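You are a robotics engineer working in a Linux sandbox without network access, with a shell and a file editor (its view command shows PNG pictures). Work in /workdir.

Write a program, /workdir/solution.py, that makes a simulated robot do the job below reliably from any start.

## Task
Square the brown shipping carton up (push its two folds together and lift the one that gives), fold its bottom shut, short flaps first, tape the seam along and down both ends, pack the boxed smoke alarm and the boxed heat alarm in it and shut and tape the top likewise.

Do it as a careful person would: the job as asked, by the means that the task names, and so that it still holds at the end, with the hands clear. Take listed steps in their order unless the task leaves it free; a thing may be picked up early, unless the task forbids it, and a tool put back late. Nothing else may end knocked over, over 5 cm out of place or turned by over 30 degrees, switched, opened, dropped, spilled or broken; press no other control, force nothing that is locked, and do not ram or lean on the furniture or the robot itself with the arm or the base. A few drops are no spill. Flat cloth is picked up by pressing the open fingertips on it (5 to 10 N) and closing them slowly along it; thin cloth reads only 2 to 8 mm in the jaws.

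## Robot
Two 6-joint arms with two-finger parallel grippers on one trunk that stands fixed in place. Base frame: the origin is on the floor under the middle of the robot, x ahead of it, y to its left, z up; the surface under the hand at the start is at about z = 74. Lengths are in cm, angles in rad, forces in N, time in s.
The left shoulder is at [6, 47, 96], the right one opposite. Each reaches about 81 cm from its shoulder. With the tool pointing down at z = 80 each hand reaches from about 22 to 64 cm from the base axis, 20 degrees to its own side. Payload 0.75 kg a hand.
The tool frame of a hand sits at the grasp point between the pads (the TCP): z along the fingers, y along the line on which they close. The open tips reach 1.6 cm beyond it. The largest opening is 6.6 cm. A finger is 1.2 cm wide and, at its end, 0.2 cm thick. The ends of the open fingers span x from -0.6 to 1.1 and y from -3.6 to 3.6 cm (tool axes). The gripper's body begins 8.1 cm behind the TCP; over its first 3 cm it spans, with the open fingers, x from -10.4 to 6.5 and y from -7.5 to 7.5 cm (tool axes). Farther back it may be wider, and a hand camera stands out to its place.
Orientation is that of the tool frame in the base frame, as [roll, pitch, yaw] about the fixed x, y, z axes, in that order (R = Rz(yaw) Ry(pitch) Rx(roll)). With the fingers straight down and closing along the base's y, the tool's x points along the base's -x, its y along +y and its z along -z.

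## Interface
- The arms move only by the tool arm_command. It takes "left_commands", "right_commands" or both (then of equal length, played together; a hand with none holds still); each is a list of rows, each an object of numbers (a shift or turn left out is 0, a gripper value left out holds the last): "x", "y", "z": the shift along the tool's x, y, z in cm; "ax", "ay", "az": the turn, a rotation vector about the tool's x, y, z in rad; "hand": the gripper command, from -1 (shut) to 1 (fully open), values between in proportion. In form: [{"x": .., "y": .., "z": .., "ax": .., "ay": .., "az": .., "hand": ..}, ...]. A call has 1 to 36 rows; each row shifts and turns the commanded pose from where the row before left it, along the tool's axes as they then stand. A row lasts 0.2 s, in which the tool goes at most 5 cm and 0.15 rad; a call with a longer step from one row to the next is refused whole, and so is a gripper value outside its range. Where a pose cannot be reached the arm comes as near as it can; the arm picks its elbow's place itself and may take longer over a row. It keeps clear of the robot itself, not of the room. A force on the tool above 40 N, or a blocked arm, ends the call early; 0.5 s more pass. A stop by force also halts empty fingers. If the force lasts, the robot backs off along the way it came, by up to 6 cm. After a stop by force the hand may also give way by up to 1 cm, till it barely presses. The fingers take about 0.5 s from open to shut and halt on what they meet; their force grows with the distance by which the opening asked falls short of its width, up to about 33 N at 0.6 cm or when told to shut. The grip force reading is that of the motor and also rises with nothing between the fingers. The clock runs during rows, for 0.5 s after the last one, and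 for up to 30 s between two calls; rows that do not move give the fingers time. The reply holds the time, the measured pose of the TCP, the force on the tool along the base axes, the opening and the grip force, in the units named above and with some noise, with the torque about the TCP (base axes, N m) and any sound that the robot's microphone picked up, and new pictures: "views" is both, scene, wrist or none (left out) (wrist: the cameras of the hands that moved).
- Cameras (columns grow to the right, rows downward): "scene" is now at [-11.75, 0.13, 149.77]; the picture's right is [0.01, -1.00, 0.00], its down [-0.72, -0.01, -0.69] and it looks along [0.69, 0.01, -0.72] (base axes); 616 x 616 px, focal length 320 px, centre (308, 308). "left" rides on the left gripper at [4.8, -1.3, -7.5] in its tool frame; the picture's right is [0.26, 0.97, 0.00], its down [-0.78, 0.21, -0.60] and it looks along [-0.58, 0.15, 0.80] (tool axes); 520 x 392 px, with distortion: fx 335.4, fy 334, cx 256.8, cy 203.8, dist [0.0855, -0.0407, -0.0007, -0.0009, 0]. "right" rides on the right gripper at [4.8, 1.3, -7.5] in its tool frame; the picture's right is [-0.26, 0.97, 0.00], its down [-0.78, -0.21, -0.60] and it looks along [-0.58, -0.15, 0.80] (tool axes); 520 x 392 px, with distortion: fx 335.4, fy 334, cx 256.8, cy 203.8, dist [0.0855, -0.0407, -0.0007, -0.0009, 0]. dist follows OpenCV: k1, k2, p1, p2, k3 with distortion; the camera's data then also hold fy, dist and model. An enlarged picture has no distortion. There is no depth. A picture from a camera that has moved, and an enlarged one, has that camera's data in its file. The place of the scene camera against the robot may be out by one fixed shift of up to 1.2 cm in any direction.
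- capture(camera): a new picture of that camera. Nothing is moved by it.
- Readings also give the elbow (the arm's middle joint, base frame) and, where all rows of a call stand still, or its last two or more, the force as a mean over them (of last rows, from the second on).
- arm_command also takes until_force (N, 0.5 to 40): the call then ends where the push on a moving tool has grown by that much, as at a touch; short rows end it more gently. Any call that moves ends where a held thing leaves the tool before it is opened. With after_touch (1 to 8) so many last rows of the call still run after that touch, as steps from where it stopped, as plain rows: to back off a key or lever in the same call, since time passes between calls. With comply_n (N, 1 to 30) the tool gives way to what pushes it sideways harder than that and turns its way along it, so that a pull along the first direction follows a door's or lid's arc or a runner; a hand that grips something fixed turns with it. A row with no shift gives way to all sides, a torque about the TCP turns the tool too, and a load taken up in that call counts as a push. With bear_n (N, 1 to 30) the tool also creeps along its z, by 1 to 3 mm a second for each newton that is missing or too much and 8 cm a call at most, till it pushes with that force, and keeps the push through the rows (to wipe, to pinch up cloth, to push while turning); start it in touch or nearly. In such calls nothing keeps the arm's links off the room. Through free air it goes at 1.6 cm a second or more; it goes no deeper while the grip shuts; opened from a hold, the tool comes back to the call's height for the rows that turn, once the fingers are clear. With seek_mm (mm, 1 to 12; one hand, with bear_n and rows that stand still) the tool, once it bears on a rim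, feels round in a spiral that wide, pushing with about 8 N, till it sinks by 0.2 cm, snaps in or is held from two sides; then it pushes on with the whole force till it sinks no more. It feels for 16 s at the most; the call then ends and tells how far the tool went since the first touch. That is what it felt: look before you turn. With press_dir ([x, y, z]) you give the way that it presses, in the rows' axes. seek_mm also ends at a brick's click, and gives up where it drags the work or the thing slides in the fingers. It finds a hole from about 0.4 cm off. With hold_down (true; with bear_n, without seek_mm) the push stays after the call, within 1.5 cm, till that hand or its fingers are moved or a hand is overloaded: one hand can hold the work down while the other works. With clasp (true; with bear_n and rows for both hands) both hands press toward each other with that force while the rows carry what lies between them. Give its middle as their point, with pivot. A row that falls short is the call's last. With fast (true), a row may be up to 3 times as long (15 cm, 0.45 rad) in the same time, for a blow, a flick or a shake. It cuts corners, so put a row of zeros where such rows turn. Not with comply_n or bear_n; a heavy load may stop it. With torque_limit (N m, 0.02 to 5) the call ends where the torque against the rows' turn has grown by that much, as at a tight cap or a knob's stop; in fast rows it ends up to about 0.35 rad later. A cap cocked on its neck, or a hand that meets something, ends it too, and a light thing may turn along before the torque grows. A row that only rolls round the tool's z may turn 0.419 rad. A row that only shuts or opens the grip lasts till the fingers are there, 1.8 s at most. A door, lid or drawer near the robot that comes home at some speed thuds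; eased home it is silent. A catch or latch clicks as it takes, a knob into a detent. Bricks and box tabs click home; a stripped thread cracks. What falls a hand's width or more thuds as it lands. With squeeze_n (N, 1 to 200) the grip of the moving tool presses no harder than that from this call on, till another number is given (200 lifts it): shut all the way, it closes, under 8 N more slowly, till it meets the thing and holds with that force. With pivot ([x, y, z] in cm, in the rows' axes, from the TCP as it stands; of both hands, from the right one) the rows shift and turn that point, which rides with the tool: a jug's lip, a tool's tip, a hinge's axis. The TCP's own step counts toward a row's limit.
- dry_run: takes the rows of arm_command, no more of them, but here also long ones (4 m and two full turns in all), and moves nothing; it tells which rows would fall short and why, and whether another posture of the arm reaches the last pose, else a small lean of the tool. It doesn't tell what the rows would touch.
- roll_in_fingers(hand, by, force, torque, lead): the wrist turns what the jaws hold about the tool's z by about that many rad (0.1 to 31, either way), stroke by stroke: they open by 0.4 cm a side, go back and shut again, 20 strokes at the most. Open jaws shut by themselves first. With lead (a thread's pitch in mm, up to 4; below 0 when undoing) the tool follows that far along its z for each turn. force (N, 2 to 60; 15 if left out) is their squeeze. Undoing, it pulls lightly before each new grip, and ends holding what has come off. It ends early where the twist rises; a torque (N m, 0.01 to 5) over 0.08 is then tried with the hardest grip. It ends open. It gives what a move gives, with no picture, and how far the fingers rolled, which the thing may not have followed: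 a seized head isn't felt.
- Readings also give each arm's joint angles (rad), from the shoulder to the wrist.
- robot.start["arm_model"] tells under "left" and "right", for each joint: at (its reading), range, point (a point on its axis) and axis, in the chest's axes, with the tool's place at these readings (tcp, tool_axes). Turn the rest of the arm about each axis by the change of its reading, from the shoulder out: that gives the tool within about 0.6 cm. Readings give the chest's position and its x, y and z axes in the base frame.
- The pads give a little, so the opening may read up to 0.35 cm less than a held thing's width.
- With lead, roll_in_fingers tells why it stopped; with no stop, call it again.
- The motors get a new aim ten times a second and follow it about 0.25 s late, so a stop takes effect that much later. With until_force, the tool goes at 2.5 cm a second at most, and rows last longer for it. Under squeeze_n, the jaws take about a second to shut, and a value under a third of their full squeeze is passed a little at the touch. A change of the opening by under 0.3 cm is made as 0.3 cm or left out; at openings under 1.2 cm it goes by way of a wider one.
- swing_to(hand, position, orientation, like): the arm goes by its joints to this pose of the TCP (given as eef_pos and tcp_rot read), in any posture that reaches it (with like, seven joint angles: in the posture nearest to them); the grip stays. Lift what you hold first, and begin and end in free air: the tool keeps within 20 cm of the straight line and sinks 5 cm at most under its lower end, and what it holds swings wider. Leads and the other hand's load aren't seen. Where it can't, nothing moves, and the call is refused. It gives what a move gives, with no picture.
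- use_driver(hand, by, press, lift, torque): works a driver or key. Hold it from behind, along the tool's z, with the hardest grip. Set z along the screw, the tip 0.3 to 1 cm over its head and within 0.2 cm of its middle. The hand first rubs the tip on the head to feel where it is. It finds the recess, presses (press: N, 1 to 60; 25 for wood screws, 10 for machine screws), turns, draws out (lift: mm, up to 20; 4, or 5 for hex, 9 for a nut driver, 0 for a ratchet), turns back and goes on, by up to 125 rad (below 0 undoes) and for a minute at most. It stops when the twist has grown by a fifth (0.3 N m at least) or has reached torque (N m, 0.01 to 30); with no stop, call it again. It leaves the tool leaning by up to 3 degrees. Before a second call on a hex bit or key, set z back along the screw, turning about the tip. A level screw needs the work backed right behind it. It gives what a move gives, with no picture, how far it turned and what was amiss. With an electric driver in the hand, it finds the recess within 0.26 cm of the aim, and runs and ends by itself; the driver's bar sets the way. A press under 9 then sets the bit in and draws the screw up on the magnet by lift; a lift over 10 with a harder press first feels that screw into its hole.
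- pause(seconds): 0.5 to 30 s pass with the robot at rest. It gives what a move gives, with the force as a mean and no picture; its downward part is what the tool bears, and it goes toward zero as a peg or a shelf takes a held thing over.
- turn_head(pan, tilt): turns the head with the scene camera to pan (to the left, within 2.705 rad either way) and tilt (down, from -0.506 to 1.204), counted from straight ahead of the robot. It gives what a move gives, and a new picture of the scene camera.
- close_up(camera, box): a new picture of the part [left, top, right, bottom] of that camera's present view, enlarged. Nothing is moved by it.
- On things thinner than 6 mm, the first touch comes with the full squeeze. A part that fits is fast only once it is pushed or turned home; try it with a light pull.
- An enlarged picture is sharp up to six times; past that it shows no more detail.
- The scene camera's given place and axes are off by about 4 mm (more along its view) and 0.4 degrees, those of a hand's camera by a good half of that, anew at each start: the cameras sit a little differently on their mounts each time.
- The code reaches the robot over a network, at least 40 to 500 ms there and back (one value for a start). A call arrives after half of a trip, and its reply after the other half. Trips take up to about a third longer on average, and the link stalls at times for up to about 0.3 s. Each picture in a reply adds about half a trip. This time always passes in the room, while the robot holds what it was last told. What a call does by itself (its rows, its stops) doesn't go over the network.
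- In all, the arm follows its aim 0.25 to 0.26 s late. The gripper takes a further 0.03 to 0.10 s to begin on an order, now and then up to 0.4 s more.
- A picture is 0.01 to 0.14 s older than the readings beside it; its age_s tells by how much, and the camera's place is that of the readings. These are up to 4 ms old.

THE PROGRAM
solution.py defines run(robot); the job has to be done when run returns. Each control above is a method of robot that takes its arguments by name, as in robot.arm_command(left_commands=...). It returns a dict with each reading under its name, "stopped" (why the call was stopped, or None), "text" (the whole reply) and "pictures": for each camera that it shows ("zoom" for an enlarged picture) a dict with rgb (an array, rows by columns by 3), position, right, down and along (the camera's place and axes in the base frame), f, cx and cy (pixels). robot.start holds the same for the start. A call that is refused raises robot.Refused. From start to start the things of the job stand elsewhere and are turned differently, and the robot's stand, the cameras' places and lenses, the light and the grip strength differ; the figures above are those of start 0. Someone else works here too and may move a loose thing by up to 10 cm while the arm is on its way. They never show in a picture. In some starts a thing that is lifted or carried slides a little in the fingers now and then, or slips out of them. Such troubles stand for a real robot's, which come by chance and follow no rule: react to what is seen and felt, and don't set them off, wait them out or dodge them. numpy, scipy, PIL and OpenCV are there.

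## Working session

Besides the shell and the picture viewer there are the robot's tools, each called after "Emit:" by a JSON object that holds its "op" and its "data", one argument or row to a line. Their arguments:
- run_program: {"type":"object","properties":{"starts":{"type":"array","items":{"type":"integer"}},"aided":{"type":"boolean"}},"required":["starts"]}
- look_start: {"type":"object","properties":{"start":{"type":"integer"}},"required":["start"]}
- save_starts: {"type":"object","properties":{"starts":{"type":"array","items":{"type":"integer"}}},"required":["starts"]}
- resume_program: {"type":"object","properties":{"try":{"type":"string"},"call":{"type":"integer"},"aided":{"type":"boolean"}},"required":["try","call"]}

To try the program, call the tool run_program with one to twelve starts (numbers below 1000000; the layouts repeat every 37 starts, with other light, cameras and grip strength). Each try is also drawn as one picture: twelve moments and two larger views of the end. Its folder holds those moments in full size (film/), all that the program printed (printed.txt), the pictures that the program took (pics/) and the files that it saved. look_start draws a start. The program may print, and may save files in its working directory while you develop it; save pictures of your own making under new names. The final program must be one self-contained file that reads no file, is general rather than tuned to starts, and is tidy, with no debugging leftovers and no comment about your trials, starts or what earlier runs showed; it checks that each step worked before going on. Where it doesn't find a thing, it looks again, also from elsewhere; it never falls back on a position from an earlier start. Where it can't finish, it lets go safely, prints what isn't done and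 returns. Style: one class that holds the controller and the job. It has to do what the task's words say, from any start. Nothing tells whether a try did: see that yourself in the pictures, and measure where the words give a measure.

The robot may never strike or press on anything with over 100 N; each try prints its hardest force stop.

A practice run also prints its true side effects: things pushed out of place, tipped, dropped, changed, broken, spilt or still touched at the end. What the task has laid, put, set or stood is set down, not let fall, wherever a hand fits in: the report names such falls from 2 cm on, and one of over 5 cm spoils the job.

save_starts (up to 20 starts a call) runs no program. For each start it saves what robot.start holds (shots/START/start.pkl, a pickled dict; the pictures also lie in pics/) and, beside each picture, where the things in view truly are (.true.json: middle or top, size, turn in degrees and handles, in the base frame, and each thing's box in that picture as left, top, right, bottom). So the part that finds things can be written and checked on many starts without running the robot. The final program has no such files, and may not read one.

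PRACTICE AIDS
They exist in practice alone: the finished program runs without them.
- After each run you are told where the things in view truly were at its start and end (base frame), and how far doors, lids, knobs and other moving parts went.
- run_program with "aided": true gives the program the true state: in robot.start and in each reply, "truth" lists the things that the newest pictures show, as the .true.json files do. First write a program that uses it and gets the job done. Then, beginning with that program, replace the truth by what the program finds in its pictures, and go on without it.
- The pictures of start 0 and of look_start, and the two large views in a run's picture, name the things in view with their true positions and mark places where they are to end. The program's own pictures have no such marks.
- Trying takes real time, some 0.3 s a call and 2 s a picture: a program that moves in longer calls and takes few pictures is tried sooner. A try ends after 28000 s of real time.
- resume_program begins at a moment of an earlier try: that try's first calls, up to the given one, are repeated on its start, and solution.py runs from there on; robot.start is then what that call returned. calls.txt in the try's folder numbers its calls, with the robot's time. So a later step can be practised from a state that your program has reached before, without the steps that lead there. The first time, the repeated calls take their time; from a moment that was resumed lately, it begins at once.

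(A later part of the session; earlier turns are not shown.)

Emit:
{"op": "run_program", "data": {
  "starts": [182,183,184,186,188,190,197,201],
  "aided": true
}}

```text
start 182: the program ran to its end; ended at 934 s after 608 calls; force stops 0; side effects: shipper back bottom is still touched; shipper front bottom is still touched; sh smoke is still touched; sh heat is still touched; picture: runs/180_start182/film.png
truly, at the start (base frame, cm): boxed smoke alarm middle [36.0, 7.2, 79.2], turned 104.0 degrees; brown shipping carton inside top [31.8, -25.2, 82.8], turned -71.0 degrees; boxed heat alarm middle [47.0, 4.3, 79.2], turned -91.0 degrees; brown shipping carton left bottom flap middle [26.3, -23.4, 74.9], turned to 0.0 degrees (shut 90.0, open 0.0); brown shipping carton left wall middle [36.0, -20.1, 74.9], turned to 2.0 degrees (shut 90.0, open 0.0); brown shipping carton front bottom flap middle [27.1, -26.9, 74.2], turned to 0.0 degrees (shut 90.0, open 0.0); brown shipping carton back bottom flap middle [32.6, -42.9, 75.2], turned to 0.0 degrees (shut 90.0, open 0.0); brown shipping carton back wall middle [42.7, -39.4, 75.2], turned to 178.0 degrees (shut 90.0, open 0.0); brown shipping carton left top flap middle [45.7, -16.7, 74.9], turned to 0.0 degrees (shut 90.0, open 0.0); brown shipping carton front top flap middle [47.2, -19.9, 74.2], turned to 0.0 degrees (shut 90.0, open 0.0); brown shipping carton back top flap middle [52.8, -36.0, 75.2], turned to 0.0 degrees (shut 90.0, open 0.0)
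truly, at the end (base frame, cm): brown shipping carton middle [31.9, -21.0, 88.9], turned -41.0 degrees; boxed smoke alarm middle [-6.3, -3.6, 88.5], turned 91.0 degrees; boxed heat alarm middle [6.8, -3.1, 88.5], turned -87.0 degrees; brown shipping carton left bottom flap middle [31.6, -9.3, 94.8], turned to 90.0 degrees (shut 90.0, open 0.0); brown shipping carton back bottom flap middle [40.5, -11.1, 95.2], turned to 90.3 degrees (shut 90.0, open 0.0); brown shipping carton left wall middle [28.4, -6.5, 88.9], turned to 89.8 degrees (shut 90.0, open 0.0); brown shipping carton front bottom flap middle [34.7, -17.7, 95.3], turned to 88.6 degrees (shut 90.0, open 0.0); red tape gun middle [24.2, -52.1, 76.7], turned 70.0 degrees; brown shipping carton left top flap middle [28.4, -6.5, 78.6], turned to 0.0 degrees (shut 90.0, open 0.0); brown shipping carton front top flap middle [31.9, -20.9, 78.3], turned to 0.9 degrees (shut 90.0, open 0.0); orange dust cap middle [38.5, -85.5, 75.0], turned -90.0 degrees; alarm cover middle [51.0, -85.5, 76.4], turned -65.0 degrees; carton leaflet middle [72.8, -20.3, 87.3], turned -77.0 degrees
truly, parts that move: brown shipping carton left bottom flap turns from 90 (shut) to 0 (open) degrees: 0 at the start, 0 to 99.3 on the way, 90 at the end; brown shipping carton left wall turns from 90 (shut) to 0 (open) degrees: 2 at the start, 2 to 135 on the way, 89.8 at the end; brown shipping carton front bottom flap turns from 90 (shut) to 0 (open) degrees: 0 at the start, -4.8 to 90.2 on the way, 88.6 at the end; brown shipping carton back bottom flap turns from 90 (shut) to 0 (open) degrees: 0 at the start, -3.3 to 90.3 on the way, 90.3 at the end; brown shipping carton back wall turns from 90 (shut) to 0 (open) degrees: 178 at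 the start, 45 to 178 on the way, 90.2 at the end; brown shipping carton left top flap turns from 90 (shut) to 0 (open) degrees: 0 at the start, 0 to 0 on the way, 0 at the end; brown shipping carton front top flap turns from 90 (shut) to 0 (open) degrees: 0 at the start, -0.6 to 3.3 on the way, 0.9 at the end; brown shipping carton back top flap turns from 90 (shut) to 0 (open) degrees: 0 at the start, -1.2 to 5.7 on the way, 1.1 at the end
  drop at 202 [ 42. -52. 109.]
DROP 0 ok 133 calls rows 299 
  drop at 346 [ 41. -29. 115.]
DROP 1 FAILED a pose was out of reach 300 calls (24 -52 77|70.0 t175)

start 183: the program ran to its end; ended at 1150 s after 627 calls; force stops 0; side effects: shipper back bottom is still touched; shipper front bottom is still touched; sh smoke is still touched; sh heat is still touched; picture: runs/180_start183/film.png
truly, at the start (base frame, cm): brown shipping carton middle [43.2, -9.6, 74.2], turned -118.0 degrees; boxed smoke alarm middle [51.1, 11.1, 79.2], turned 46.0 degrees; brown shipping carton inside top [38.1, -6.9, 82.8], turned -118.0 degrees; boxed heat alarm middle [39.3, 25.1, 79.2], turned -82.0 degrees; brown shipping carton back bottom flap middle [25.8, -19.7, 75.2], turned to 0.0 degrees (shut 90.0, open 0.0); brown shipping carton front bottom flap middle [33.7, -4.6, 74.2], turned to 0.0 degrees (shut 90.0, open 0.0); brown shipping carton left bottom flap middle [35.7, -1.7, 74.9], turned to 0.0 degrees (shut 90.0, open 0.0); brown shipping carton back wall middle [35.2, -24.6, 75.2], turned to 178.0 degrees (shut 90.0, open 0.0); brown shipping carton left wall middle [44.8, -6.5, 74.9], turned to 2.0 degrees (shut 90.0, open 0.0); brown shipping carton back top flap middle [44.7, -29.6, 75.2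], turned to 0.0 degrees (shut 90.0, open 0.0); brown shipping carton front top flap middle [52.6, -14.5, 74.2], turned to 0.0 degrees (shut 90.0, open 0.0); brown shipping carton left top flap middle [53.9, -11.2, 74.9], turned to 0.0 degrees (shut 90.0, open 0.0)
truly, at the end (base frame, cm): brown shipping carton middle [30.1, -19.7, 88.9], turned -42.0 degrees; boxed smoke alarm middle [6.5, -3.0, 88.5], turned 93.0 degrees; boxed heat alarm middle [-6.1, -3.7, 88.5], turned 93.0 degrees; brown shipping carton left bottom flap middle [30.1, -8.1, 94.8], turned to 90.0 degrees (shut 90.0, open 0.0); brown shipping carton back bottom flap middle [38.9, -10.0, 95.2], turned to 90.3 degrees (shut 90.0, open 0.0); brown shipping carton front bottom flap middle [33.0, -16.5, 95.2], turned to 90.0 degrees (shut 90.0, open 0.0); brown shipping carton left wall middle [26.8, -5.2, 88.9], turned to 89.8 degrees (shut 90.0, open 0.0); brown shipping carton right bottom flap middle [41.8, -18.5, 94.8], turned to 90.0 degrees (shut 90.0, open 0.0); brown shipping carton right wall middle [45.0, -21.4, 88.9], turned to 89.8 degrees (shut 90.0, open 0.0); brown shipping carton left top flap middle [26.8, -5.2, 78.6], turned to 0.0 degrees (shut 90.0, open 0.0); brown shipping carton right top flap middle [45.1, -21.5, 78.7], turned to -1.1 degrees (shut 90.0, open 0.0); red tape gun middle [73.0, -36.6, 76.9], turned 140.0 degrees; brown shipping carton front top flap middle [30.2, -19.7, 78.3], turned to 1.6 degrees (shut 90.0, open 0.0); carton leaflet middle [75.4, -5.3, 87.3], turned -78.0 degrees; alarm cover middle [51.0, -70.5, 76.4], turned -65.0 degrees
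truly, parts that move: brown shipping carton back bottom flap turns from 90 (shut) to 0 (open) degrees: 0 at the start, -5.2 to 90.3 on the way, 90.3 at the end; brown shipping carton front bottom flap turns from 90 (shut) to 0 (open) degrees: 0 at the start, -3.3 to 90.3 on the way, 90 at the end; brown shipping carton left bottom flap turns from 90 (shut) to 0 (open) degrees: 0 at the start, 0 to 103.1 on the way, 90 at the end; brown shipping carton back wall turns from 90 (shut) to 0 (open) degrees: 178 at the start, 45 to 178 on the way, 90.2 at the end; brown shipping carton left wall turns from 90 (shut) to 0 (open) degrees: 2 at the start, 2 to 135 on the way, 89.8 at the end; brown shipping carton back top flap turns from 90 (shut) to 0 (open) degrees: 0 at the start, -0.3 to 4.2 on the way, 0.6 at the end; brown shipping carton front top flap turns from 90 (shut) to 0 (open) degrees: 0 at the start, 0 to 3.5 on the way, 1.6 at the end; brown shipping carton left top flap turns from 90 (shut) to 0 (open) degrees: 0 at the start, 0 to 0 on the way, 0 at the end
  drop at 248 [ 41. -38. 112.]
DROP 0 ok 156 calls rows 344 
  drop at 388 [ 52. -29. 117.]
DROP 1 FAILED the right hand cannot reach [ 59. -33.  92.] 262 calls (73 -37 77|140.0 t0)

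start 184: the program ran to its end; ended at 695 s after 492 calls; force stops 0; side effects: shipper back bottom is still touched; shipper front bottom is still touched; sh smoke is still touched; sh heat is still touched; picture: runs/180_start184/film.png
truly, at the start (base frame, cm): brown shipping carton middle [41.4, -3.0, 74.2], turned -81.0 degrees; boxed smoke alarm middle [34.7, 19.5, 79.2], turned 150.0 degrees; brown shipping carton inside top [35.7, -3.8, 82.8], turned -81.0 degrees; boxed heat alarm middle [57.3, 16.9, 79.2], turned 160.0 degrees; brown shipping carton back bottom flap middle [33.5, -21.4, 75.2], turned to 0.0 degrees (shut 90.0, open 0.0); brown shipping carton front bottom flap middle [30.9, -4.6, 74.2], turned to 0.0 degrees (shut 90.0, open 0.0); brown shipping carton left bottom flap middle [30.7, -1.1, 74.9], turned to 0.0 degrees (shut 90.0, open 0.0); brown shipping carton back wall middle [44.0, -19.7, 75.2], turned to 178.0 degrees (shut 90.0, open 0.0); brown shipping carton left wall middle [40.8, 0.5, 74.9], turned to 2.0 degrees (shut 90.0, open 0.0); brown shipping carton back top flap middle [54.5, -18.1, 75.2], turned to 0.0 degrees (shut 90.0, open 0.0); brown shipping carton front top flap middle [51.9, -1.3, 74.2], turned to 0.0 degrees (shut 90.0, open 0.0); brown shipping carton left top flap middle [50.9, 2.1, 74.9], turned to 0.0 degrees (shut 90.0, open 0.0)
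truly, at the end (base frame, cm): brown shipping carton middle [31.1, -20.7, 88.9], turned -44.0 degrees; boxed smoke alarm middle [-6.3, -3.2, 88.5], turned 93.0 degrees; boxed heat alarm middle [6.9, -2.8, 88.5], turned 93.0 degrees; brown shipping carton left bottom flap middle [31.4, -9.0, 94.8], turned to 90.0 degrees (shut 90.0, open 0.0); brown shipping carton back bottom flap middle [40.2, -11.3, 95.2], turned to 90.3 degrees (shut 90.0, open 0.0); brown shipping carton front bottom flap middle [34.1, -17.6, 95.3], turned to 88.6 degrees (shut 90.0, open 0.0); brown shipping carton left wall middle [28.3, -6.0, 88.9], turned to 89.6 degrees (shut 90.0, open 0.0); brown shipping carton back wall middle [43.2, -8.2, 88.9], turned to 90.4 degrees (shut 90.0, open 0.0); brown shipping carton right bottom flap middle [42.9, -19.8, 94.8], turned to 90.0 degrees (shut 90.0, open 0.0); brown shipping carton left top flap middle [28.3, -6.0, 78.6], turned to 0.0 degrees (shut 90.0, open 0.0); brown shipping carton right wall middle [46.0, -22.8, 88.9], turned to 89.6 degrees (shut 90.0, open 0.0); brown shipping carton front top flap middle [31.2, -20.6, 78.3], turned to 1.5 degrees (shut 90.0, open 0.0); brown shipping carton right top flap middle [46.0, -22.8, 78.7], turned to -0.0 degrees (shut 90.0, open 0.0)
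truly, parts that move: brown shipping carton back bottom flap turns from 90 (shut) to 0 (open) degrees: 0 at the start, -2.9 to 90.3 on the way, 90.3 at the end; brown shipping carton front bottom flap turns from 90 (shut) to 0 (open) degrees: 0 at the start, -3.2 to 90.3 on the way, 88.6 at the end; brown shipping carton left bottom flap turns from 90 (shut) to 0 (open) degrees: 0 at the start, 0 to 102.4 on the way, 90 at the end; brown shipping carton back wall turns from 90 (shut) to 0 (open) degrees: 178 at the start, 45 to 178 on the way, 90.4 at the end; brown shipping carton left wall turns from 90 (shut) to 0 (open) degrees: 2 at the start, 2 to 135 on the way, 89.6 at the end; brown shipping carton back top flap turns from 90 (shut) to 0 (open) degrees: 0 at the start, -1.3 to 2.9 on the way, 0.1 at the end; brown shipping carton front top flap turns from 90 (shut) to 0 (open) degrees: 0 at the start, -0.4 to 2.5 on the way, 1.5 at the end; brown shipping carton left top flap turns from 90 (shut) to 0 (open) degrees: 0 at the start, 0 to 0 on the way, 0 at the end
  drop at 217 [ 33.  -9. 122.]
DROP 0 FAILED the tape gun was not found 313 calls unseen

start 186: the program ran to its end; ended at 754 s after 482 calls; force stops 0; side effects: sh gun on the floor; shipper back bottom is still touched; shipper front bottom is still touched; sh smoke is still touched; sh heat is still touched; picture: runs/180_start186/film.png
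truly, at the start (base frame, cm): brown shipping carton middle [47.3, -5.0, 74.2], turned -95.0 degrees; boxed smoke alarm middle [50.3, 18.6, 79.2], turned -113.0 degrees; brown shipping carton inside top [41.6, -4.5, 82.8], turned -95.0 degrees; boxed heat alarm middle [39.5, 30.4, 79.2], turned -177.0 degrees; brown shipping carton left bottom flap middle [37.4, -0.6, 74.9], turned to 0.0 degrees (shut 90.0, open 0.0); brown shipping carton front bottom flap middle [36.7, -4.1, 74.2], turned to 0.0 degrees (shut 90.0, open 0.0); brown shipping carton back bottom flap middle [35.2, -21.0, 75.2], turned to 0.0 degrees (shut 90.0, open 0.0); brown shipping carton left wall middle [47.6, -1.5, 74.9], turned to 2.0 degrees (shut 90.0, open 0.0); brown shipping carton back wall middle [45.8, -21.9, 75.2], turned to 178.0 degrees (shut 90.0, open 0.0); brown shipping carton left top flap middle [57.8, -2.5, 74.9], turned to 0.0 degrees (shut 90.0, open 0.0); brown shipping carton front top flap middle [57.9, -6.0, 74.2], turned to 0.0 degrees (shut 90.0, open 0.0); brown shipping carton back top flap middle [56.4, -22.9, 75.2], turned to 0.0 degrees (shut 90.0, open 0.0)
truly, at the end (base frame, cm): brown shipping carton middle [31.2, -21.1, 88.9], turned -42.0 degrees; boxed smoke alarm middle [6.9, -3.6, 88.5], turned 89.0 degrees; boxed heat alarm middle [-6.3, -3.7, 88.5], turned 91.0 degrees; brown shipping carton left bottom flap middle [31.2, -9.5, 94.8], turned to 90.0 degrees (shut 90.0, open 0.0); brown shipping carton back bottom flap middle [40.0, -11.5, 95.2], turned to 90.3 degrees (shut 90.0, open 0.0); brown shipping carton front bottom flap middle [34.1, -17.9, 95.2], turned to 90.3 degrees (shut 90.0, open 0.0); brown shipping carton left wall middle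 [28.0, -6.6, 88.9], turned to 89.6 degrees (shut 90.0, open 0.0); brown shipping carton back wall middle [42.9, -8.3, 88.9], turned to 90.4 degrees (shut 90.0, open 0.0); brown shipping carton right bottom flap middle [42.9, -20.0, 94.8], turned to 90.0 degrees (shut 90.0, open 0.0); brown shipping carton left top flap middle [28.0, -6.6, 78.6], turned to 0.0 degrees (shut 90.0, open 0.0); brown shipping carton right wall middle [46.1, -22.9, 88.9], turned to 89.6 degrees (shut 90.0, open 0.0); brown shipping carton front top flap middle [31.3, -21.0, 78.3], turned to 1.9 degrees (shut 90.0, open 0.0); brown shipping carton right top flap middle [46.1, -22.9, 78.6], turned to -0.0 degrees (shut 90.0, open 0.0)
truly, parts that move: brown shipping carton left bottom flap turns from 90 (shut) to 0 (open) degrees: 0 at the start, 0 to 101.8 on the way, 90 at the end; brown shipping carton front bottom flap turns from 90 (shut) to 0 (open) degrees: 0 at the start, -3.9 to 90.3 on the way, 90.3 at the end; brown shipping carton back bottom flap turns from 90 (shut) to 0 (open) degrees: 0 at the start, -3.3 to 90.3 on the way, 90.3 at the end; brown shipping carton left wall turns from 90 (shut) to 0 (open) degrees: 2 at the start, 2 to 135 on the way, 89.6 at the end; brown shipping carton back wall turns from 90 (shut) to 0 (open) degrees: 178 at the start, 45 to 178 on the way, 90.4 at the end; brown shipping carton left top flap turns from 90 (shut) to 0 (open) degrees: 0 at the start, 0 to 0 on the way, 0 at the end; brown shipping carton front top flap turns from 90 (shut) to 0 (open) degrees: 0 at the start, -0.4 to 2.7 on the way, 1.9 at the end; brown shipping carton back top flap turns from 90 (shut) to 0 (open) degrees: 0 at the start, -1.2 to 2.4 on the way, 0.3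 at the end
  drop at 209 [ 41. -27. 116.]
DROP 0 FAILED the tape gun was not found 310 calls unseen

start 188: the program ran to its end; ended at 840 s after 456 calls; force stops 0; side effects: shipper back bottom is still touched; shipper front bottom is still touched; sh gun is still touched; sh smoke is still touched; sh heat is still touched; picture: runs/180_start188/film.png
truly, at the start (base frame, cm): brown shipping carton middle [39.5, -11.6, 74.2], turned -80.0 degrees; boxed smoke alarm middle [28.8, 9.6, 79.2], turned -124.0 degrees; brown shipping carton inside top [33.9, -12.7, 82.8], turned -80.0 degrees; boxed heat alarm middle [42.1, 13.9, 79.2], turned -58.0 degrees; brown shipping carton left bottom flap middle [28.8, -10.0, 74.9], turned to 0.0 degrees (shut 90.0, open 0.0); brown shipping carton front bottom flap middle [29.1, -13.6, 74.2], turned to 0.0 degrees (shut 90.0, open 0.0); brown shipping carton left wall middle [38.9, -8.2, 74.9], turned to 2.0 degrees (shut 90.0, open 0.0); brown shipping carton back bottom flap middle [32.2, -30.3, 75.2], turned to 0.0 degrees (shut 90.0, open 0.0); brown shipping carton left top flap middle [49.0, -6.3, 74.9], turned to 0.0 degrees (shut 90.0, open 0.0); brown shipping carton back wall middle [42.6, -28.3, 75.2], turned to 178.0 degrees (shut 90.0, open 0.0); brown shipping carton front top flap middle [50.0, -9.7, 74.2], turned to 0.0 degrees (shut 90.0, open 0.0); brown shipping carton back top flap middle [53.1, -26.4, 75.2], turned to 0.0 degrees (shut 90.0, open 0.0); carton leaflet middle [69.8, -7.0, 87.3], turned -77.0 degrees
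truly, at the end (base frame, cm): brown shipping carton middle [30.8, -19.9, 88.9], turned -44.0 degrees; boxed smoke alarm middle [-6.1, -2.8, 88.5], turned 92.0 degrees; brown shipping carton inside top [36.8, -13.6, 94.6], turned -44.0 degrees; boxed heat alarm middle [6.8, -2.8, 88.5], turned -88.0 degrees; brown shipping carton left bottom flap middle [31.2, -8.2, 94.8], turned to 90.0 degrees (shut 90.0, open 0.0); brown shipping carton back bottom flap middle [39.9, -10.5, 95.2], turned to 90.3 degrees (shut 90.0, open 0.0); brown shipping carton front bottom flap middle [33.8, -16.8, 95.3], turned to 89.4 degrees (shut 90.0, open 0.0); brown shipping carton left wall middle [28.1, -5.2, 88.9], turned to 89.7 degrees (shut 90.0, open 0.0); brown shipping carton right bottom flap middle [42.5, -19.1, 94.8], turned to 90.0 degrees (shut 90.0, open 0.0); red tape gun middle [32.9, -52.9, 76.8], turned 2.0 degrees; brown shipping carton left top flap middle [28.1, -5.2, 78.6], turned to 0.0 degrees (shut 90.0, open 0.0); brown shipping carton front top flap middle [30.9, -19.8, 78.3], turned to 1.2 degrees (shut 90.0, open 0.0); small circuit board middle [27.5, -77.9, 76.1], turned -90.0 degrees; pink board rest middle [27.5, -78.0, 74.7], turned -90.0 degrees; orange dust cap middle [38.5, -75.5, 75.0], turned -90.0 degrees; alarm cover middle [51.0, -75.5, 76.4], turned -65.0 degrees
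truly, parts that move: brown shipping carton left bottom flap turns from 90 (shut) to 0 (open) degrees: 0 at the start, 0 to 104.2 on the way, 90 at the end; brown shipping carton front bottom flap turns from 90 (shut) to 0 (open) degrees: 0 at the start, -4 to 90.3 on the way, 89.4 at the end; brown shipping carton left wall turns from 90 (shut) to 0 (open) degrees: 2 at the start, 2 to 135 on the way, 89.7 at the end; brown shipping carton back bottom flap turns from 90 (shut) to 0 (open) degrees: 0 at the start, -4.3 to 90.3 on the way, 90.3 at the end; brown shipping carton left top flap turns from 90 (shut) to 0 (open) degrees: 0 at the start, 0 to 0 on the way, 0 at the end; brown shipping carton back wall turns from 90 (shut) to 0 (open) degrees: 178 at the start, 45 to 178 on the way, 90.3 at the end; brown shipping carton front top flap turns from 90 (shut) to 0 (open) degrees: 0 at the start, -0.5 to 3.2 on the way, 1.2 at the end; brown shipping carton back top flap turns from 90 (shut) to 0 (open) degrees: 0 at the start, -1.1 to 6.3 on the way, 0.6 at the end
  drop at 200 [ 40. -52. 108.]
DROP 0 FAILED a pose was out of reach 285 calls (33 -53 77|2.0 t177)

start 190: the program ran to its end; ended at 1929 s after 1006 calls; force stops 1, the hardest at 40 N; side effects: sh smoke is still touched; sh heat is still touched; sh gun was dropped, not set down; picture: runs/180_start190/film.png
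truly, at the start (base frame, cm): boxed smoke alarm middle [30.8, 4.6, 79.2], turned 70.0 degrees; brown shipping carton inside top [29.3, -26.7, 82.8], turned -62.0 degrees; boxed heat alarm middle [48.6, 4.4, 79.2], turned 162.0 degrees; brown shipping carton left top flap middle [41.7, -16.1, 74.9], turned to 0.0 degrees (shut 90.0, open 0.0); brown shipping carton left wall middle [32.7, -20.9, 74.9], turned to 2.0 degrees (shut 90.0, open 0.0); brown shipping carton front top flap middle [43.7, -19.0, 74.2], turned to 0.0 degrees (shut 90.0, open 0.0); brown shipping carton left bottom flap middle [23.6, -25.7, 74.9], turned to 0.0 degrees (shut 90.0, open 0.0); brown shipping carton front bottom flap middle [24.9, -29.0, 74.2], turned to 0.0 degrees (shut 90.0, open 0.0); brown shipping carton back wall middle [42.3, -39.0, 75.2], turned to 178.0 degrees (shut 90.0, open 0.0); brown shipping carton back bottom flap middle [32.9, -44.0, 75.2], turned to 0.0 degrees (shut 90.0, open 0.0); brown shipping carton back top flap middle [51.7, -34.1, 75.2], turned to -0.0 degrees (shut 90.0, open 0.0)
truly, at the end (base frame, cm): brown shipping carton middle [32.3, -21.3, 88.9], turned -40.0 degrees; boxed smoke alarm middle [-6.4, -3.1, 88.5], turned -90.0 degrees; boxed heat alarm middle [6.9, -3.3, 88.5], turned -90.0 degrees; brown shipping carton front bottom flap middle [34.5, -18.7, 97.9], turned to 52.3 degrees (shut 90.0, open 0.0); brown shipping carton right bottom flap middle [44.0, -19.6, 95.0], turned to 87.3 degrees (shut 90.0, open 0.0); brown shipping carton right wall middle [47.3, -22.4, 88.9], turned to 89.7 degrees (shut 90.0, open 0.0); brown shipping carton back bottom flap middle [41.4, -10.4, 98.1], turned to 47.8 degrees (shut 90.0, open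 0.0); brown shipping carton left bottom flap middle [31.8, -9.6, 95.0], turned to 87.6 degrees (shut 90.0, open 0.0); brown shipping carton front top flap middle [32.4, -21.2, 78.3], turned to 1.4 degrees (shut 90.0, open 0.0); brown shipping carton left wall middle [28.5, -6.9, 88.9], turned to 89.7 degrees (shut 90.0, open 0.0); brown shipping carton right top flap middle [47.3, -22.4, 78.7], turned to -0.0 degrees (shut 90.0, open 0.0); brown shipping carton back wall middle [43.4, -7.9, 88.9], turned to 90.3 degrees (shut 90.0, open 0.0); red tape gun middle [43.0, -63.7, 76.9], turned 5.0 degrees
truly, parts that move: brown shipping carton left top flap turns from 90 (shut) to 0 (open) degrees: 0 at the start, 0 to 0 on the way, 0 at the end; brown shipping carton left wall turns from 90 (shut) to 0 (open) degrees: 2 at the start, 2 to 135 on the way, 89.7 at the end; brown shipping carton front top flap turns from 90 (shut) to 0 (open) degrees: 0 at the start, 0 to 2.4 on the way, 1.4 at the end; brown shipping carton left bottom flap turns from 90 (shut) to 0 (open) degrees: 0 at the start, 0 to 101.8 on the way, 87.6 at the end; brown shipping carton front bottom flap turns from 90 (shut) to 0 (open) degrees: 0 at the start, -2.9 to 90.3 on the way, 52.3 at the end; brown shipping carton back wall turns from 90 (shut) to 0 (open) degrees: 178 at the start, 45 to 178 on the way, 90.3 at the end; brown shipping carton back bottom flap turns from 90 (shut) to 0 (open) degrees: 0 at the start, -4.3 to 90.3 on the way, 47.8 at the end; brown shipping carton back top flap turns from 90 (shut) to 0 (open) degrees: -0 at the start, -1.3 to 2.4 on the way, 1 at the end
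  drop at 237 [ 39. -46. 102.]
DROP 0 ok 175 calls rows 369 
  drop at 411 [ 39. -65.  77.]
DROP 1 ok 107 calls rows 270 
  drop at 510 [ 38. -65.  84.]
  return _methods._mean(a, axis=axis, dtype=dtype,
  ret = ret.dtype.type(ret / rcount)
DROP 2 ok 98 calls rows 250 
  drop at 602 [ 41. -42. 107.]
DROP 3 ok 140 calls rows 282 
  drop at 760 [ 41. -37. 113.]
DROP 4 ok 148 calls rows 333 
  drop at 883 [ 42. -51. 108.]
DROP 5 ok 141 calls rows 313

start 197: the program ran to its end; ended at 1197 s after 719 calls; force stops 0; side effects: ab board was pushed out of place; shipper back bottom is still touched; shipper front bottom is still touched; sh smoke is still touched; sh heat is still touched; picture: runs/180_start197/film.png
truly, at the start (base frame, cm): brown shipping carton middle [38.1, -1.3, 74.2], turned -72.0 degrees; boxed smoke alarm middle [32.3, 28.4, 79.2], turned 97.0 degrees; brown shipping carton inside top [32.7, -3.1, 82.8], turned -72.0 degrees; boxed heat alarm middle [46.7, 20.5, 79.2], turned 4.0 degrees; brown shipping carton left bottom flap middle [27.3, -1.2, 74.9], turned to 0.0 degrees (shut 90.0, open 0.0); brown shipping carton front bottom flap middle [28.0, -4.6, 74.2], turned to 0.0 degrees (shut 90.0, open 0.0); brown shipping carton left wall middle [37.0, 2.0, 74.9], turned to 2.0 degrees (shut 90.0, open 0.0); brown shipping carton left top flap middle [46.7, 5.2, 74.9], turned to 0.0 degrees (shut 90.0, open 0.0); brown shipping carton back bottom flap middle [33.2, -20.8, 75.2], turned to 0.0 degrees (shut 90.0, open 0.0); brown shipping carton back wall middle [43.4, -17.5, 75.2], turned to 178.0 degrees (shut 90.0, open 0.0); brown shipping carton front top flap middle [48.2, 2.0, 74.2], turned to 0.0 degrees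 (shut 90.0, open 0.0); brown shipping carton back top flap middle [53.5, -14.2, 75.2], turned to 0.0 degrees (shut 90.0, open 0.0)
truly, at the end (base frame, cm): brown shipping carton middle [31.4, -20.2, 88.9], turned -41.0 degrees; boxed smoke alarm middle [-5.8, -2.9, 88.5], turned -85.0 degrees; boxed heat alarm middle [7.2, -3.0, 88.5], turned 94.0 degrees; brown shipping carton left bottom flap middle [31.1, -8.5, 94.8], turned to 90.0 degrees (shut 90.0, open 0.0); brown shipping carton back bottom flap middle [39.9, -10.3, 95.2], turned to 90.3 degrees (shut 90.0, open 0.0); brown shipping carton front bottom flap middle [34.2, -16.9, 95.4], turned to 87.9 degrees (shut 90.0, open 0.0); brown shipping carton left wall middle [27.8, -5.7, 88.9], turned to 89.6 degrees (shut 90.0, open 0.0); brown shipping carton back wall middle [42.7, -7.0, 88.9], turned to 90.4 degrees (shut 90.0, open 0.0); brown shipping carton right bottom flap middle [43.0, -18.7, 94.8], turned to 90.0 degrees (shut 90.0, open 0.0); brown shipping carton left top flap middle [27.8, -5.7, 78.6], turned to -0.0 degrees (shut 90.0, open 0.0); brown shipping carton right wall middle [46.3, -21.5, 88.9], turned to 89.6 degrees (shut 90.0, open 0.0); brown shipping carton front top flap middle [31.4, -20.1, 78.3], turned to 1.4 degrees (shut 90.0, open 0.0); brown shipping carton right top flap middle [46.3, -21.5, 78.7], turned to 0.0 degrees (shut 90.0, open 0.0); red tape gun middle [50.3, -49.2, 78.6], turned 18.0 degrees; carton leaflet middle [74.9, -8.7, 87.3], turned -100.0 degrees
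truly, parts that move: brown shipping carton left bottom flap turns from 90 (shut) to 0 (open) degrees: 0 at the start, 0 to 104.1 on the way, 90 at the end; brown shipping carton front bottom flap turns from 90 (shut) to 0 (open) degrees: 0 at the start, -1.8 to 90.3 on the way, 87.9 at the end; brown shipping carton left wall turns from 90 (shut) to 0 (open) degrees: 2 at the start, 2 to 135 on the way, 89.6 at the end; brown shipping carton left top flap turns from 90 (shut) to 0 (open) degrees: 0 at the start, 0 to 0 on the way, -0 at the end; brown shipping carton back bottom flap turns from 90 (shut) to 0 (open) degrees: 0 at the start, -5.7 to 90.3 on the way, 90.3 at the end; brown shipping carton back wall turns from 90 (shut) to 0 (open) degrees: 178 at the start, 45 to 178 on the way, 90.4 at the end; brown shipping carton front top flap turns from 90 (shut) to 0 (open) degrees: 0 at the start, 0 to 3.4 on the way, 1.4 at the end; brown shipping carton back top flap turns from 90 (shut) to 0 (open) degrees: 0 at the start, -1.6 to 3.4 on the way, 0.7 at the end
  drop at 218 [ 44. -46.  77.]
DROP 0 ok 109 calls rows 269 
  drop at 314 [ 39. -46. 105.]
DROP 1 ok 137 calls rows 368 
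  drop at 437 [ 46. -45.  91.]
DROP 2 FAILED the tape gun was not found 296 calls (50 -49 79|18.0 t90)

start 201: the program ran to its end; ended at 1789 s after 1048 calls; force stops 0; side effects: shipper back bottom is still touched; shipper front bottom is still touched; sh smoke is still touched; sh heat is still touched; sh gun was dropped, not set down; picture: runs/180_start201/film.png
truly, at the start (base frame, cm): brown shipping carton middle [31.1, -21.2, 74.2], turned -83.0 degrees; boxed smoke alarm middle [31.4, 2.4, 79.2], turned -2.0 degrees; brown shipping carton inside top [25.5, -22.0, 82.8], turned -83.0 degrees; boxed heat alarm middle [49.2, 7.4, 79.2], turned -175.0 degrees; brown shipping carton back wall middle [33.3, -38.1, 75.2], turned to 178.0 degrees (shut 90.0, open 0.0); brown shipping carton back bottom flap middle [22.8, -39.4, 75.2], turned to 0.0 degrees (shut 90.0, open 0.0); brown shipping carton left wall middle [30.7, -17.7, 74.9], turned to 2.0 degrees (shut 90.0, open 0.0); brown shipping carton back top flap middle [43.9, -36.7, 75.2], turned to 0.0 degrees (shut 90.0, open 0.0); brown shipping carton left top flap middle [40.8, -16.4, 74.9], turned to 0.0 degrees (shut 90.0, open 0.0); brown shipping carton left bottom flap middle [20.5, -19.1, 74.9], turned to 0.0 degrees (shut 90.0, open 0.0); brown shipping carton front top flap middle [41.7, -19.8, 74.2], turned to 0.0 degrees (shut 90.0, open 0.0)
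truly, at the end (base frame, cm): brown shipping carton middle [31.2, -20.3, 88.9], turned -40.0 degrees; boxed smoke alarm middle [-6.3, -2.6, 88.5], turned -89.0 degrees; boxed heat alarm middle [6.5, -2.5, 88.5], turned -90.0 degrees; brown shipping carton left bottom flap middle [30.9, -8.6, 94.8], turned to 90.0 degrees (shut 90.0, open 0.0); brown shipping carton back bottom flap middle [39.7, -10.4, 95.2], turned to 90.3 degrees (shut 90.0, open 0.0); brown shipping carton front bottom flap middle [34.0, -17.0, 95.2], turned to 90.3 degrees (shut 90.0, open 0.0); brown shipping carton left wall middle [27.6, -5.8, 88.9], turned to 89.8 degrees (shut 90.0, open 0.0); brown shipping carton back wall middle [42.5, -7.1, 88.9], turned to 90.2 degrees (shut 90.0, open 0.0); brown shipping carton right bottom flap middle [42.9, -18.8, 94.8], turned to 90.0 degrees (shut 90.0, open 0.0); brown shipping carton left top flap middle [27.6, -5.8, 78.6], turned to 0.0 degrees (shut 90.0, open 0.0); brown shipping carton right wall middle [46.2, -21.5, 88.9], turned to 89.8 degrees (shut 90.0, open 0.0); brown shipping carton front top flap middle [31.3, -20.2, 78.3], turned to 1.2 degrees (shut 90.0, open 0.0); brown shipping carton right top flap middle [46.1, -21.6, 78.7], turned to -0.0 degrees (shut 90.0, open 0.0); red tape gun middle [21.6, -64.1, 76.7], turned 53.0 degrees; carton leaflet middle [70.1, -18.9, 87.3], turned -90.0 degrees
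truly, parts that move: brown shipping carton back wall turns from 90 (shut) to 0 (open) degrees: 178 at the start, 45 to 178 on the way, 90.2 at the end; brown shipping carton back bottom flap turns from 90 (shut) to 0 (open) degrees: 0 at the start, -5.7 to 90.3 on the way, 90.3 at the end; brown shipping carton left wall turns from 90 (shut) to 0 (open) degrees: 2 at the start, 2 to 135 on the way, 89.8 at the end; brown shipping carton back top flap turns from 90 (shut) to 0 (open) degrees: 0 at the start, -0.3 to 5.4 on the way, 1 at the end; brown shipping carton left top flap turns from 90 (shut) to 0 (open) degrees: 0 at the start, 0 to 0 on the way, 0 at the end; brown shipping carton left bottom flap turns from 90 (shut) to 0 (open) degrees: 0 at the start, 0 to 103.4 on the way, 90 at the end; brown shipping carton front top flap turns from 90 (shut) to 0 (open) degrees: 0 at the start, 0 to 3.9 on the way, 1.2 at the end; brown shipping carton front bottom flap turns from 90 (shut) to 0 (open) degrees: 0 at the start, -3.8 to 90.3 on the way, 90.3 at the end
  drop at 207 [ 34. -64.  86.]
DROP 0 ok 105 calls rows 250 
  drop at 300 [ 38. -58. 109.]
DROP 1 ok 135 calls rows 294 
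  drop at 443 [ 33. -66.  77.]
  return _methods._mean(a, axis=axis, dtype=dtype,
  ret = ret.dtype.type(ret / rcount)
DROP 2 ok 107 calls rows 260 
  drop at 534 [ 37. -60. 109.]
DROP 3 ok 130 calls rows 271 
  drop at 666 [ 41. -43. 107.]
DROP 4 ok 96 calls rows 167 
  drop at 769 [ 38. -57. 109.]
DROP 5 FAILED the tape gun was not found 307 calls (22 -64 77|53.0 t175)
```

```bash
cd /workdir && ls && wc -l src/* && diff -r src src_174 | head -200
```

```text
__pycache__
build.py
cart.py
chk174.py
col.py
col2.py
dopt.py
e1.py
e10.py
e11.py
e12.py
e13.py
e14.py
e15.py
e16.py
e17.py
e18.py
e19.py
e2.py
e20.py
e21.py
e22.py
e23.py
e24.py
e25.py
e26.py
e27.py
e28.py
e29.py
e3.py
e30.py
e31.py
e32.py
e33.py
e34.py
e35.py
e4.py
e5.py
e6.py
e7.py
e8.py
e9.py
e9b.py
ed.py
ends.py
fake.py
final_129.py
final_155.py
final_164.py
final_174.py
fitk.py
fw.py
fw2.py
fw3.py
fwst.py
geo.py
grid.py
gv.py
gv2.py
hold
hs.py
hv.py
k1.py
k10.py
k11.py
k12.py
k13.py
k14.py
k2.py
k3.py
k4.py
k5.py
k6.py
k7.py
k8.py
k9.py
lat.py
lg.py
lib.py
lint.py
m.png
m0.png
m2.png
m6.png
m_a.png
m_b.png
m_c.png
maps.py
mk.sh
mont.py
mv.py
o0.txt
o1.txt
p1.py
p2.py
pics
q1.py
q2.py
q3.py
q4.py
q5.py
q6.py
q7.py
rl.py
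rl2.py
runs
shots
side.py
sl.py
solution.py
src
src_164
src_172
src_174
st.py
st1.py
st2.py
start0
t1.py
t2.py
t3.py
t4.py
t5.py
tab.py
tail.py
tips.pkl
tr.py
v10.py
v11.py
v12.py
v13.py
v14.py
v15.py
v16.py
v17.py
v18.py
v19.py
v2.py
v20.py
v21.py
v22.py
v23.py
v24.py
v25.py
v26.py
v27.py
v28.py
v3.py
v4.py
v5.py
v6.py
v7.py
v8.py
v9.py
vc.py
vc2.py
vs.py
vt.py
wf.py
x.py
x1.py
x10.py
x11.py
x12.py
x13.py
x14.py
x15.py
x16.py
x17.py
x18.py
x19.py
x2.py
x20.py
x21.py
x3.py
x4.py
x5.py
x6.py
x7.py
x8.py
x9.py
x_clasp.py
x_topple.py
xpic.py
   229 src/a_head.py
    43 src/b_things.py
   218 src/b_vision.py
   316 src/c_motion.py
   156 src/d_see.py
   882 src/e_job.py
   125 src/z_dev.py
  1969 total
diff -r src/b_things.py src_174/b_things.py
29d28
< GUN_BODY = vec(19, 12.6, 6)  # all but its handle
diff -r src/b_vision.py src_174/b_vision.py
15c15
< GUN_SPOTS = cuboid(range(20, 72, 2), range(-80, -20, 2), [TABLE])
---
> GUN_SPOTS = cuboid(range(20, 64, 2), range(-80, -20, 2), [TABLE])
64c64
<     return {**shape, "plate": [np.array([(14, 5, 5.7), (6.2, -2.4, 5.7), (-3.5, -1.8, 5.7), (-3.5, 3.6, 5.7)])]}
---
>     return {**shape, "white": [np.array([(14, 5, 5.7), (6.2, -2.4, 5.7), (-3.5, -1.8, 5.7), (-3.5, 3.6, 5.7)])]}
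123d122
<                          "plate": np.minimum(2 * grey - 1, np.clip(5 * (light + 0.95), -1, 1)),
156,159c155,157
<         parts = {colour: [place.origin + solid @ rot.T for solid in solids]
<                  for colour, solids in shape(place.local(self.position), *form).items()}
<         for colour, solids in parts.items():
<             layer, pixels = self.evidence[colour], self.pixels(np.vstack(solids))
---
>         for colour, solids in shape(place.local(self.position), *form).items():
>             layer, solids = self.evidence[colour], [place.origin + solid @ rot.T for solid in solids]
>             pixels = self.pixels(np.vstack(solids))
163,164d160
<             if "plate" in parts and colour != "plate":  # it hides what lies under it
<                 mask &= 1 - self.mask(parts["plate"], low, high - low)
diff -r src/e_job.py src_174/e_job.py
584,585c584
<             at = taking(yaw, pitch, twist)
<             up = [at(0)] + [drawn_in("right", at(0, height=height)) for height in (18, 36)]
---
>             up = [taking(yaw, pitch, twist)(0, height=height) for height in (0, 18, 36)]
588,589c587
<             gap = clearance(outline_at(up[0]), Place(gun.at(6, 0, 0), gun.yaw), GUN_BODY)
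<             margin = min(joint_margin("right", up), joint_margin("right", down), room / 10, gap / 4, 0.3)
---
>             margin = min(joint_margin("right", up), joint_margin("right", down), room / 10, 0.3)
592,593c590
<         options = product((0, 180), (0, -20, 12, 20, 27), (0, -12, 12), (0, -15, 15))
<         yaw, pitch, twist, home_twist = max(options, key=ease)
---
>         yaw, pitch, twist, home_twist = max(product((0, 180), (0, -20, 12, 20), (0, -12, 12), (0, -15, 15)), key=ease)
597c594
<         self.travel(right=drawn_in("right", at(0, height=20, jaw=5.5)))
---
>         self.travel(right=at(0, height=20, jaw=5.5))
604c601
<         self.move(1.5, right=drawn_in("right", at(0, height=34)))
---
>         self.move(1.5, right=at(0, height=34))
diff -r src/z_dev.py src_174/z_dev.py
15,17d14
< QUIET = ()
< 
< 
20c17
<     if (loud or LOUD) and not any(q in s for q in QUIET): print(s)
---
>     if loud or LOUD: print(s)
92c89
<         st = {k: v for k, v in self.__dict__.items() if k not in ('robot', 'reply', 'overview', 'put_back', 'gun_rest', 'rises', 'endings', 'seen', 'play')}
---
>         st = {k: v for k, v in self.__dict__.items() if k not in ('robot', 'reply', 'overview', 'put_back', 'gun_rest', 'rises', 'endings', 'seen')}
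```

```bash
cd /workdir && cp final_174.py solution.py && cat build.py
```

```text
import sys,glob,re
# build.py final | build.py [first last] [cp=run:call] [truth=0] [notes=a,b] [x=file]
parts=''.join(open(f).read() for f in sorted(glob.glob('src/[a-f]_*.py')))
a=sys.argv[1:]
if a==['final']:
    parts=re.sub(r'\n *self\.(note|checkpoint)\(.*','',parts)
    open('solution.py','w').write(parts.rstrip()+'\n'); sys.exit()
o=dict(x.split('=') for x in a if '=' in x); n=[int(x) for x in a if '=' not in x]
cfg=''
if n: cfg+='FIRST,LAST=%d,%d\n'%tuple(n)
if 'cp' in o:
    r,c=o['cp'].split(':'); f=glob.glob('runs/%s*/cp_%03d_*'%(r,int(c)))[0]; print(f); cfg+='STATE=%r\n'%open(f).read()
if 'loud' in o: cfg+='LOUD=True\n'
if 'notes' in o: cfg+='NOTES=%r\n'%[x for x in o['notes'].split(',') if x]
open('solution.py','w').write(parts+open('src/z_dev.py').read().replace('#CONFIG',cfg)+(open(o['x']).read() if 'x' in o else ''))
```

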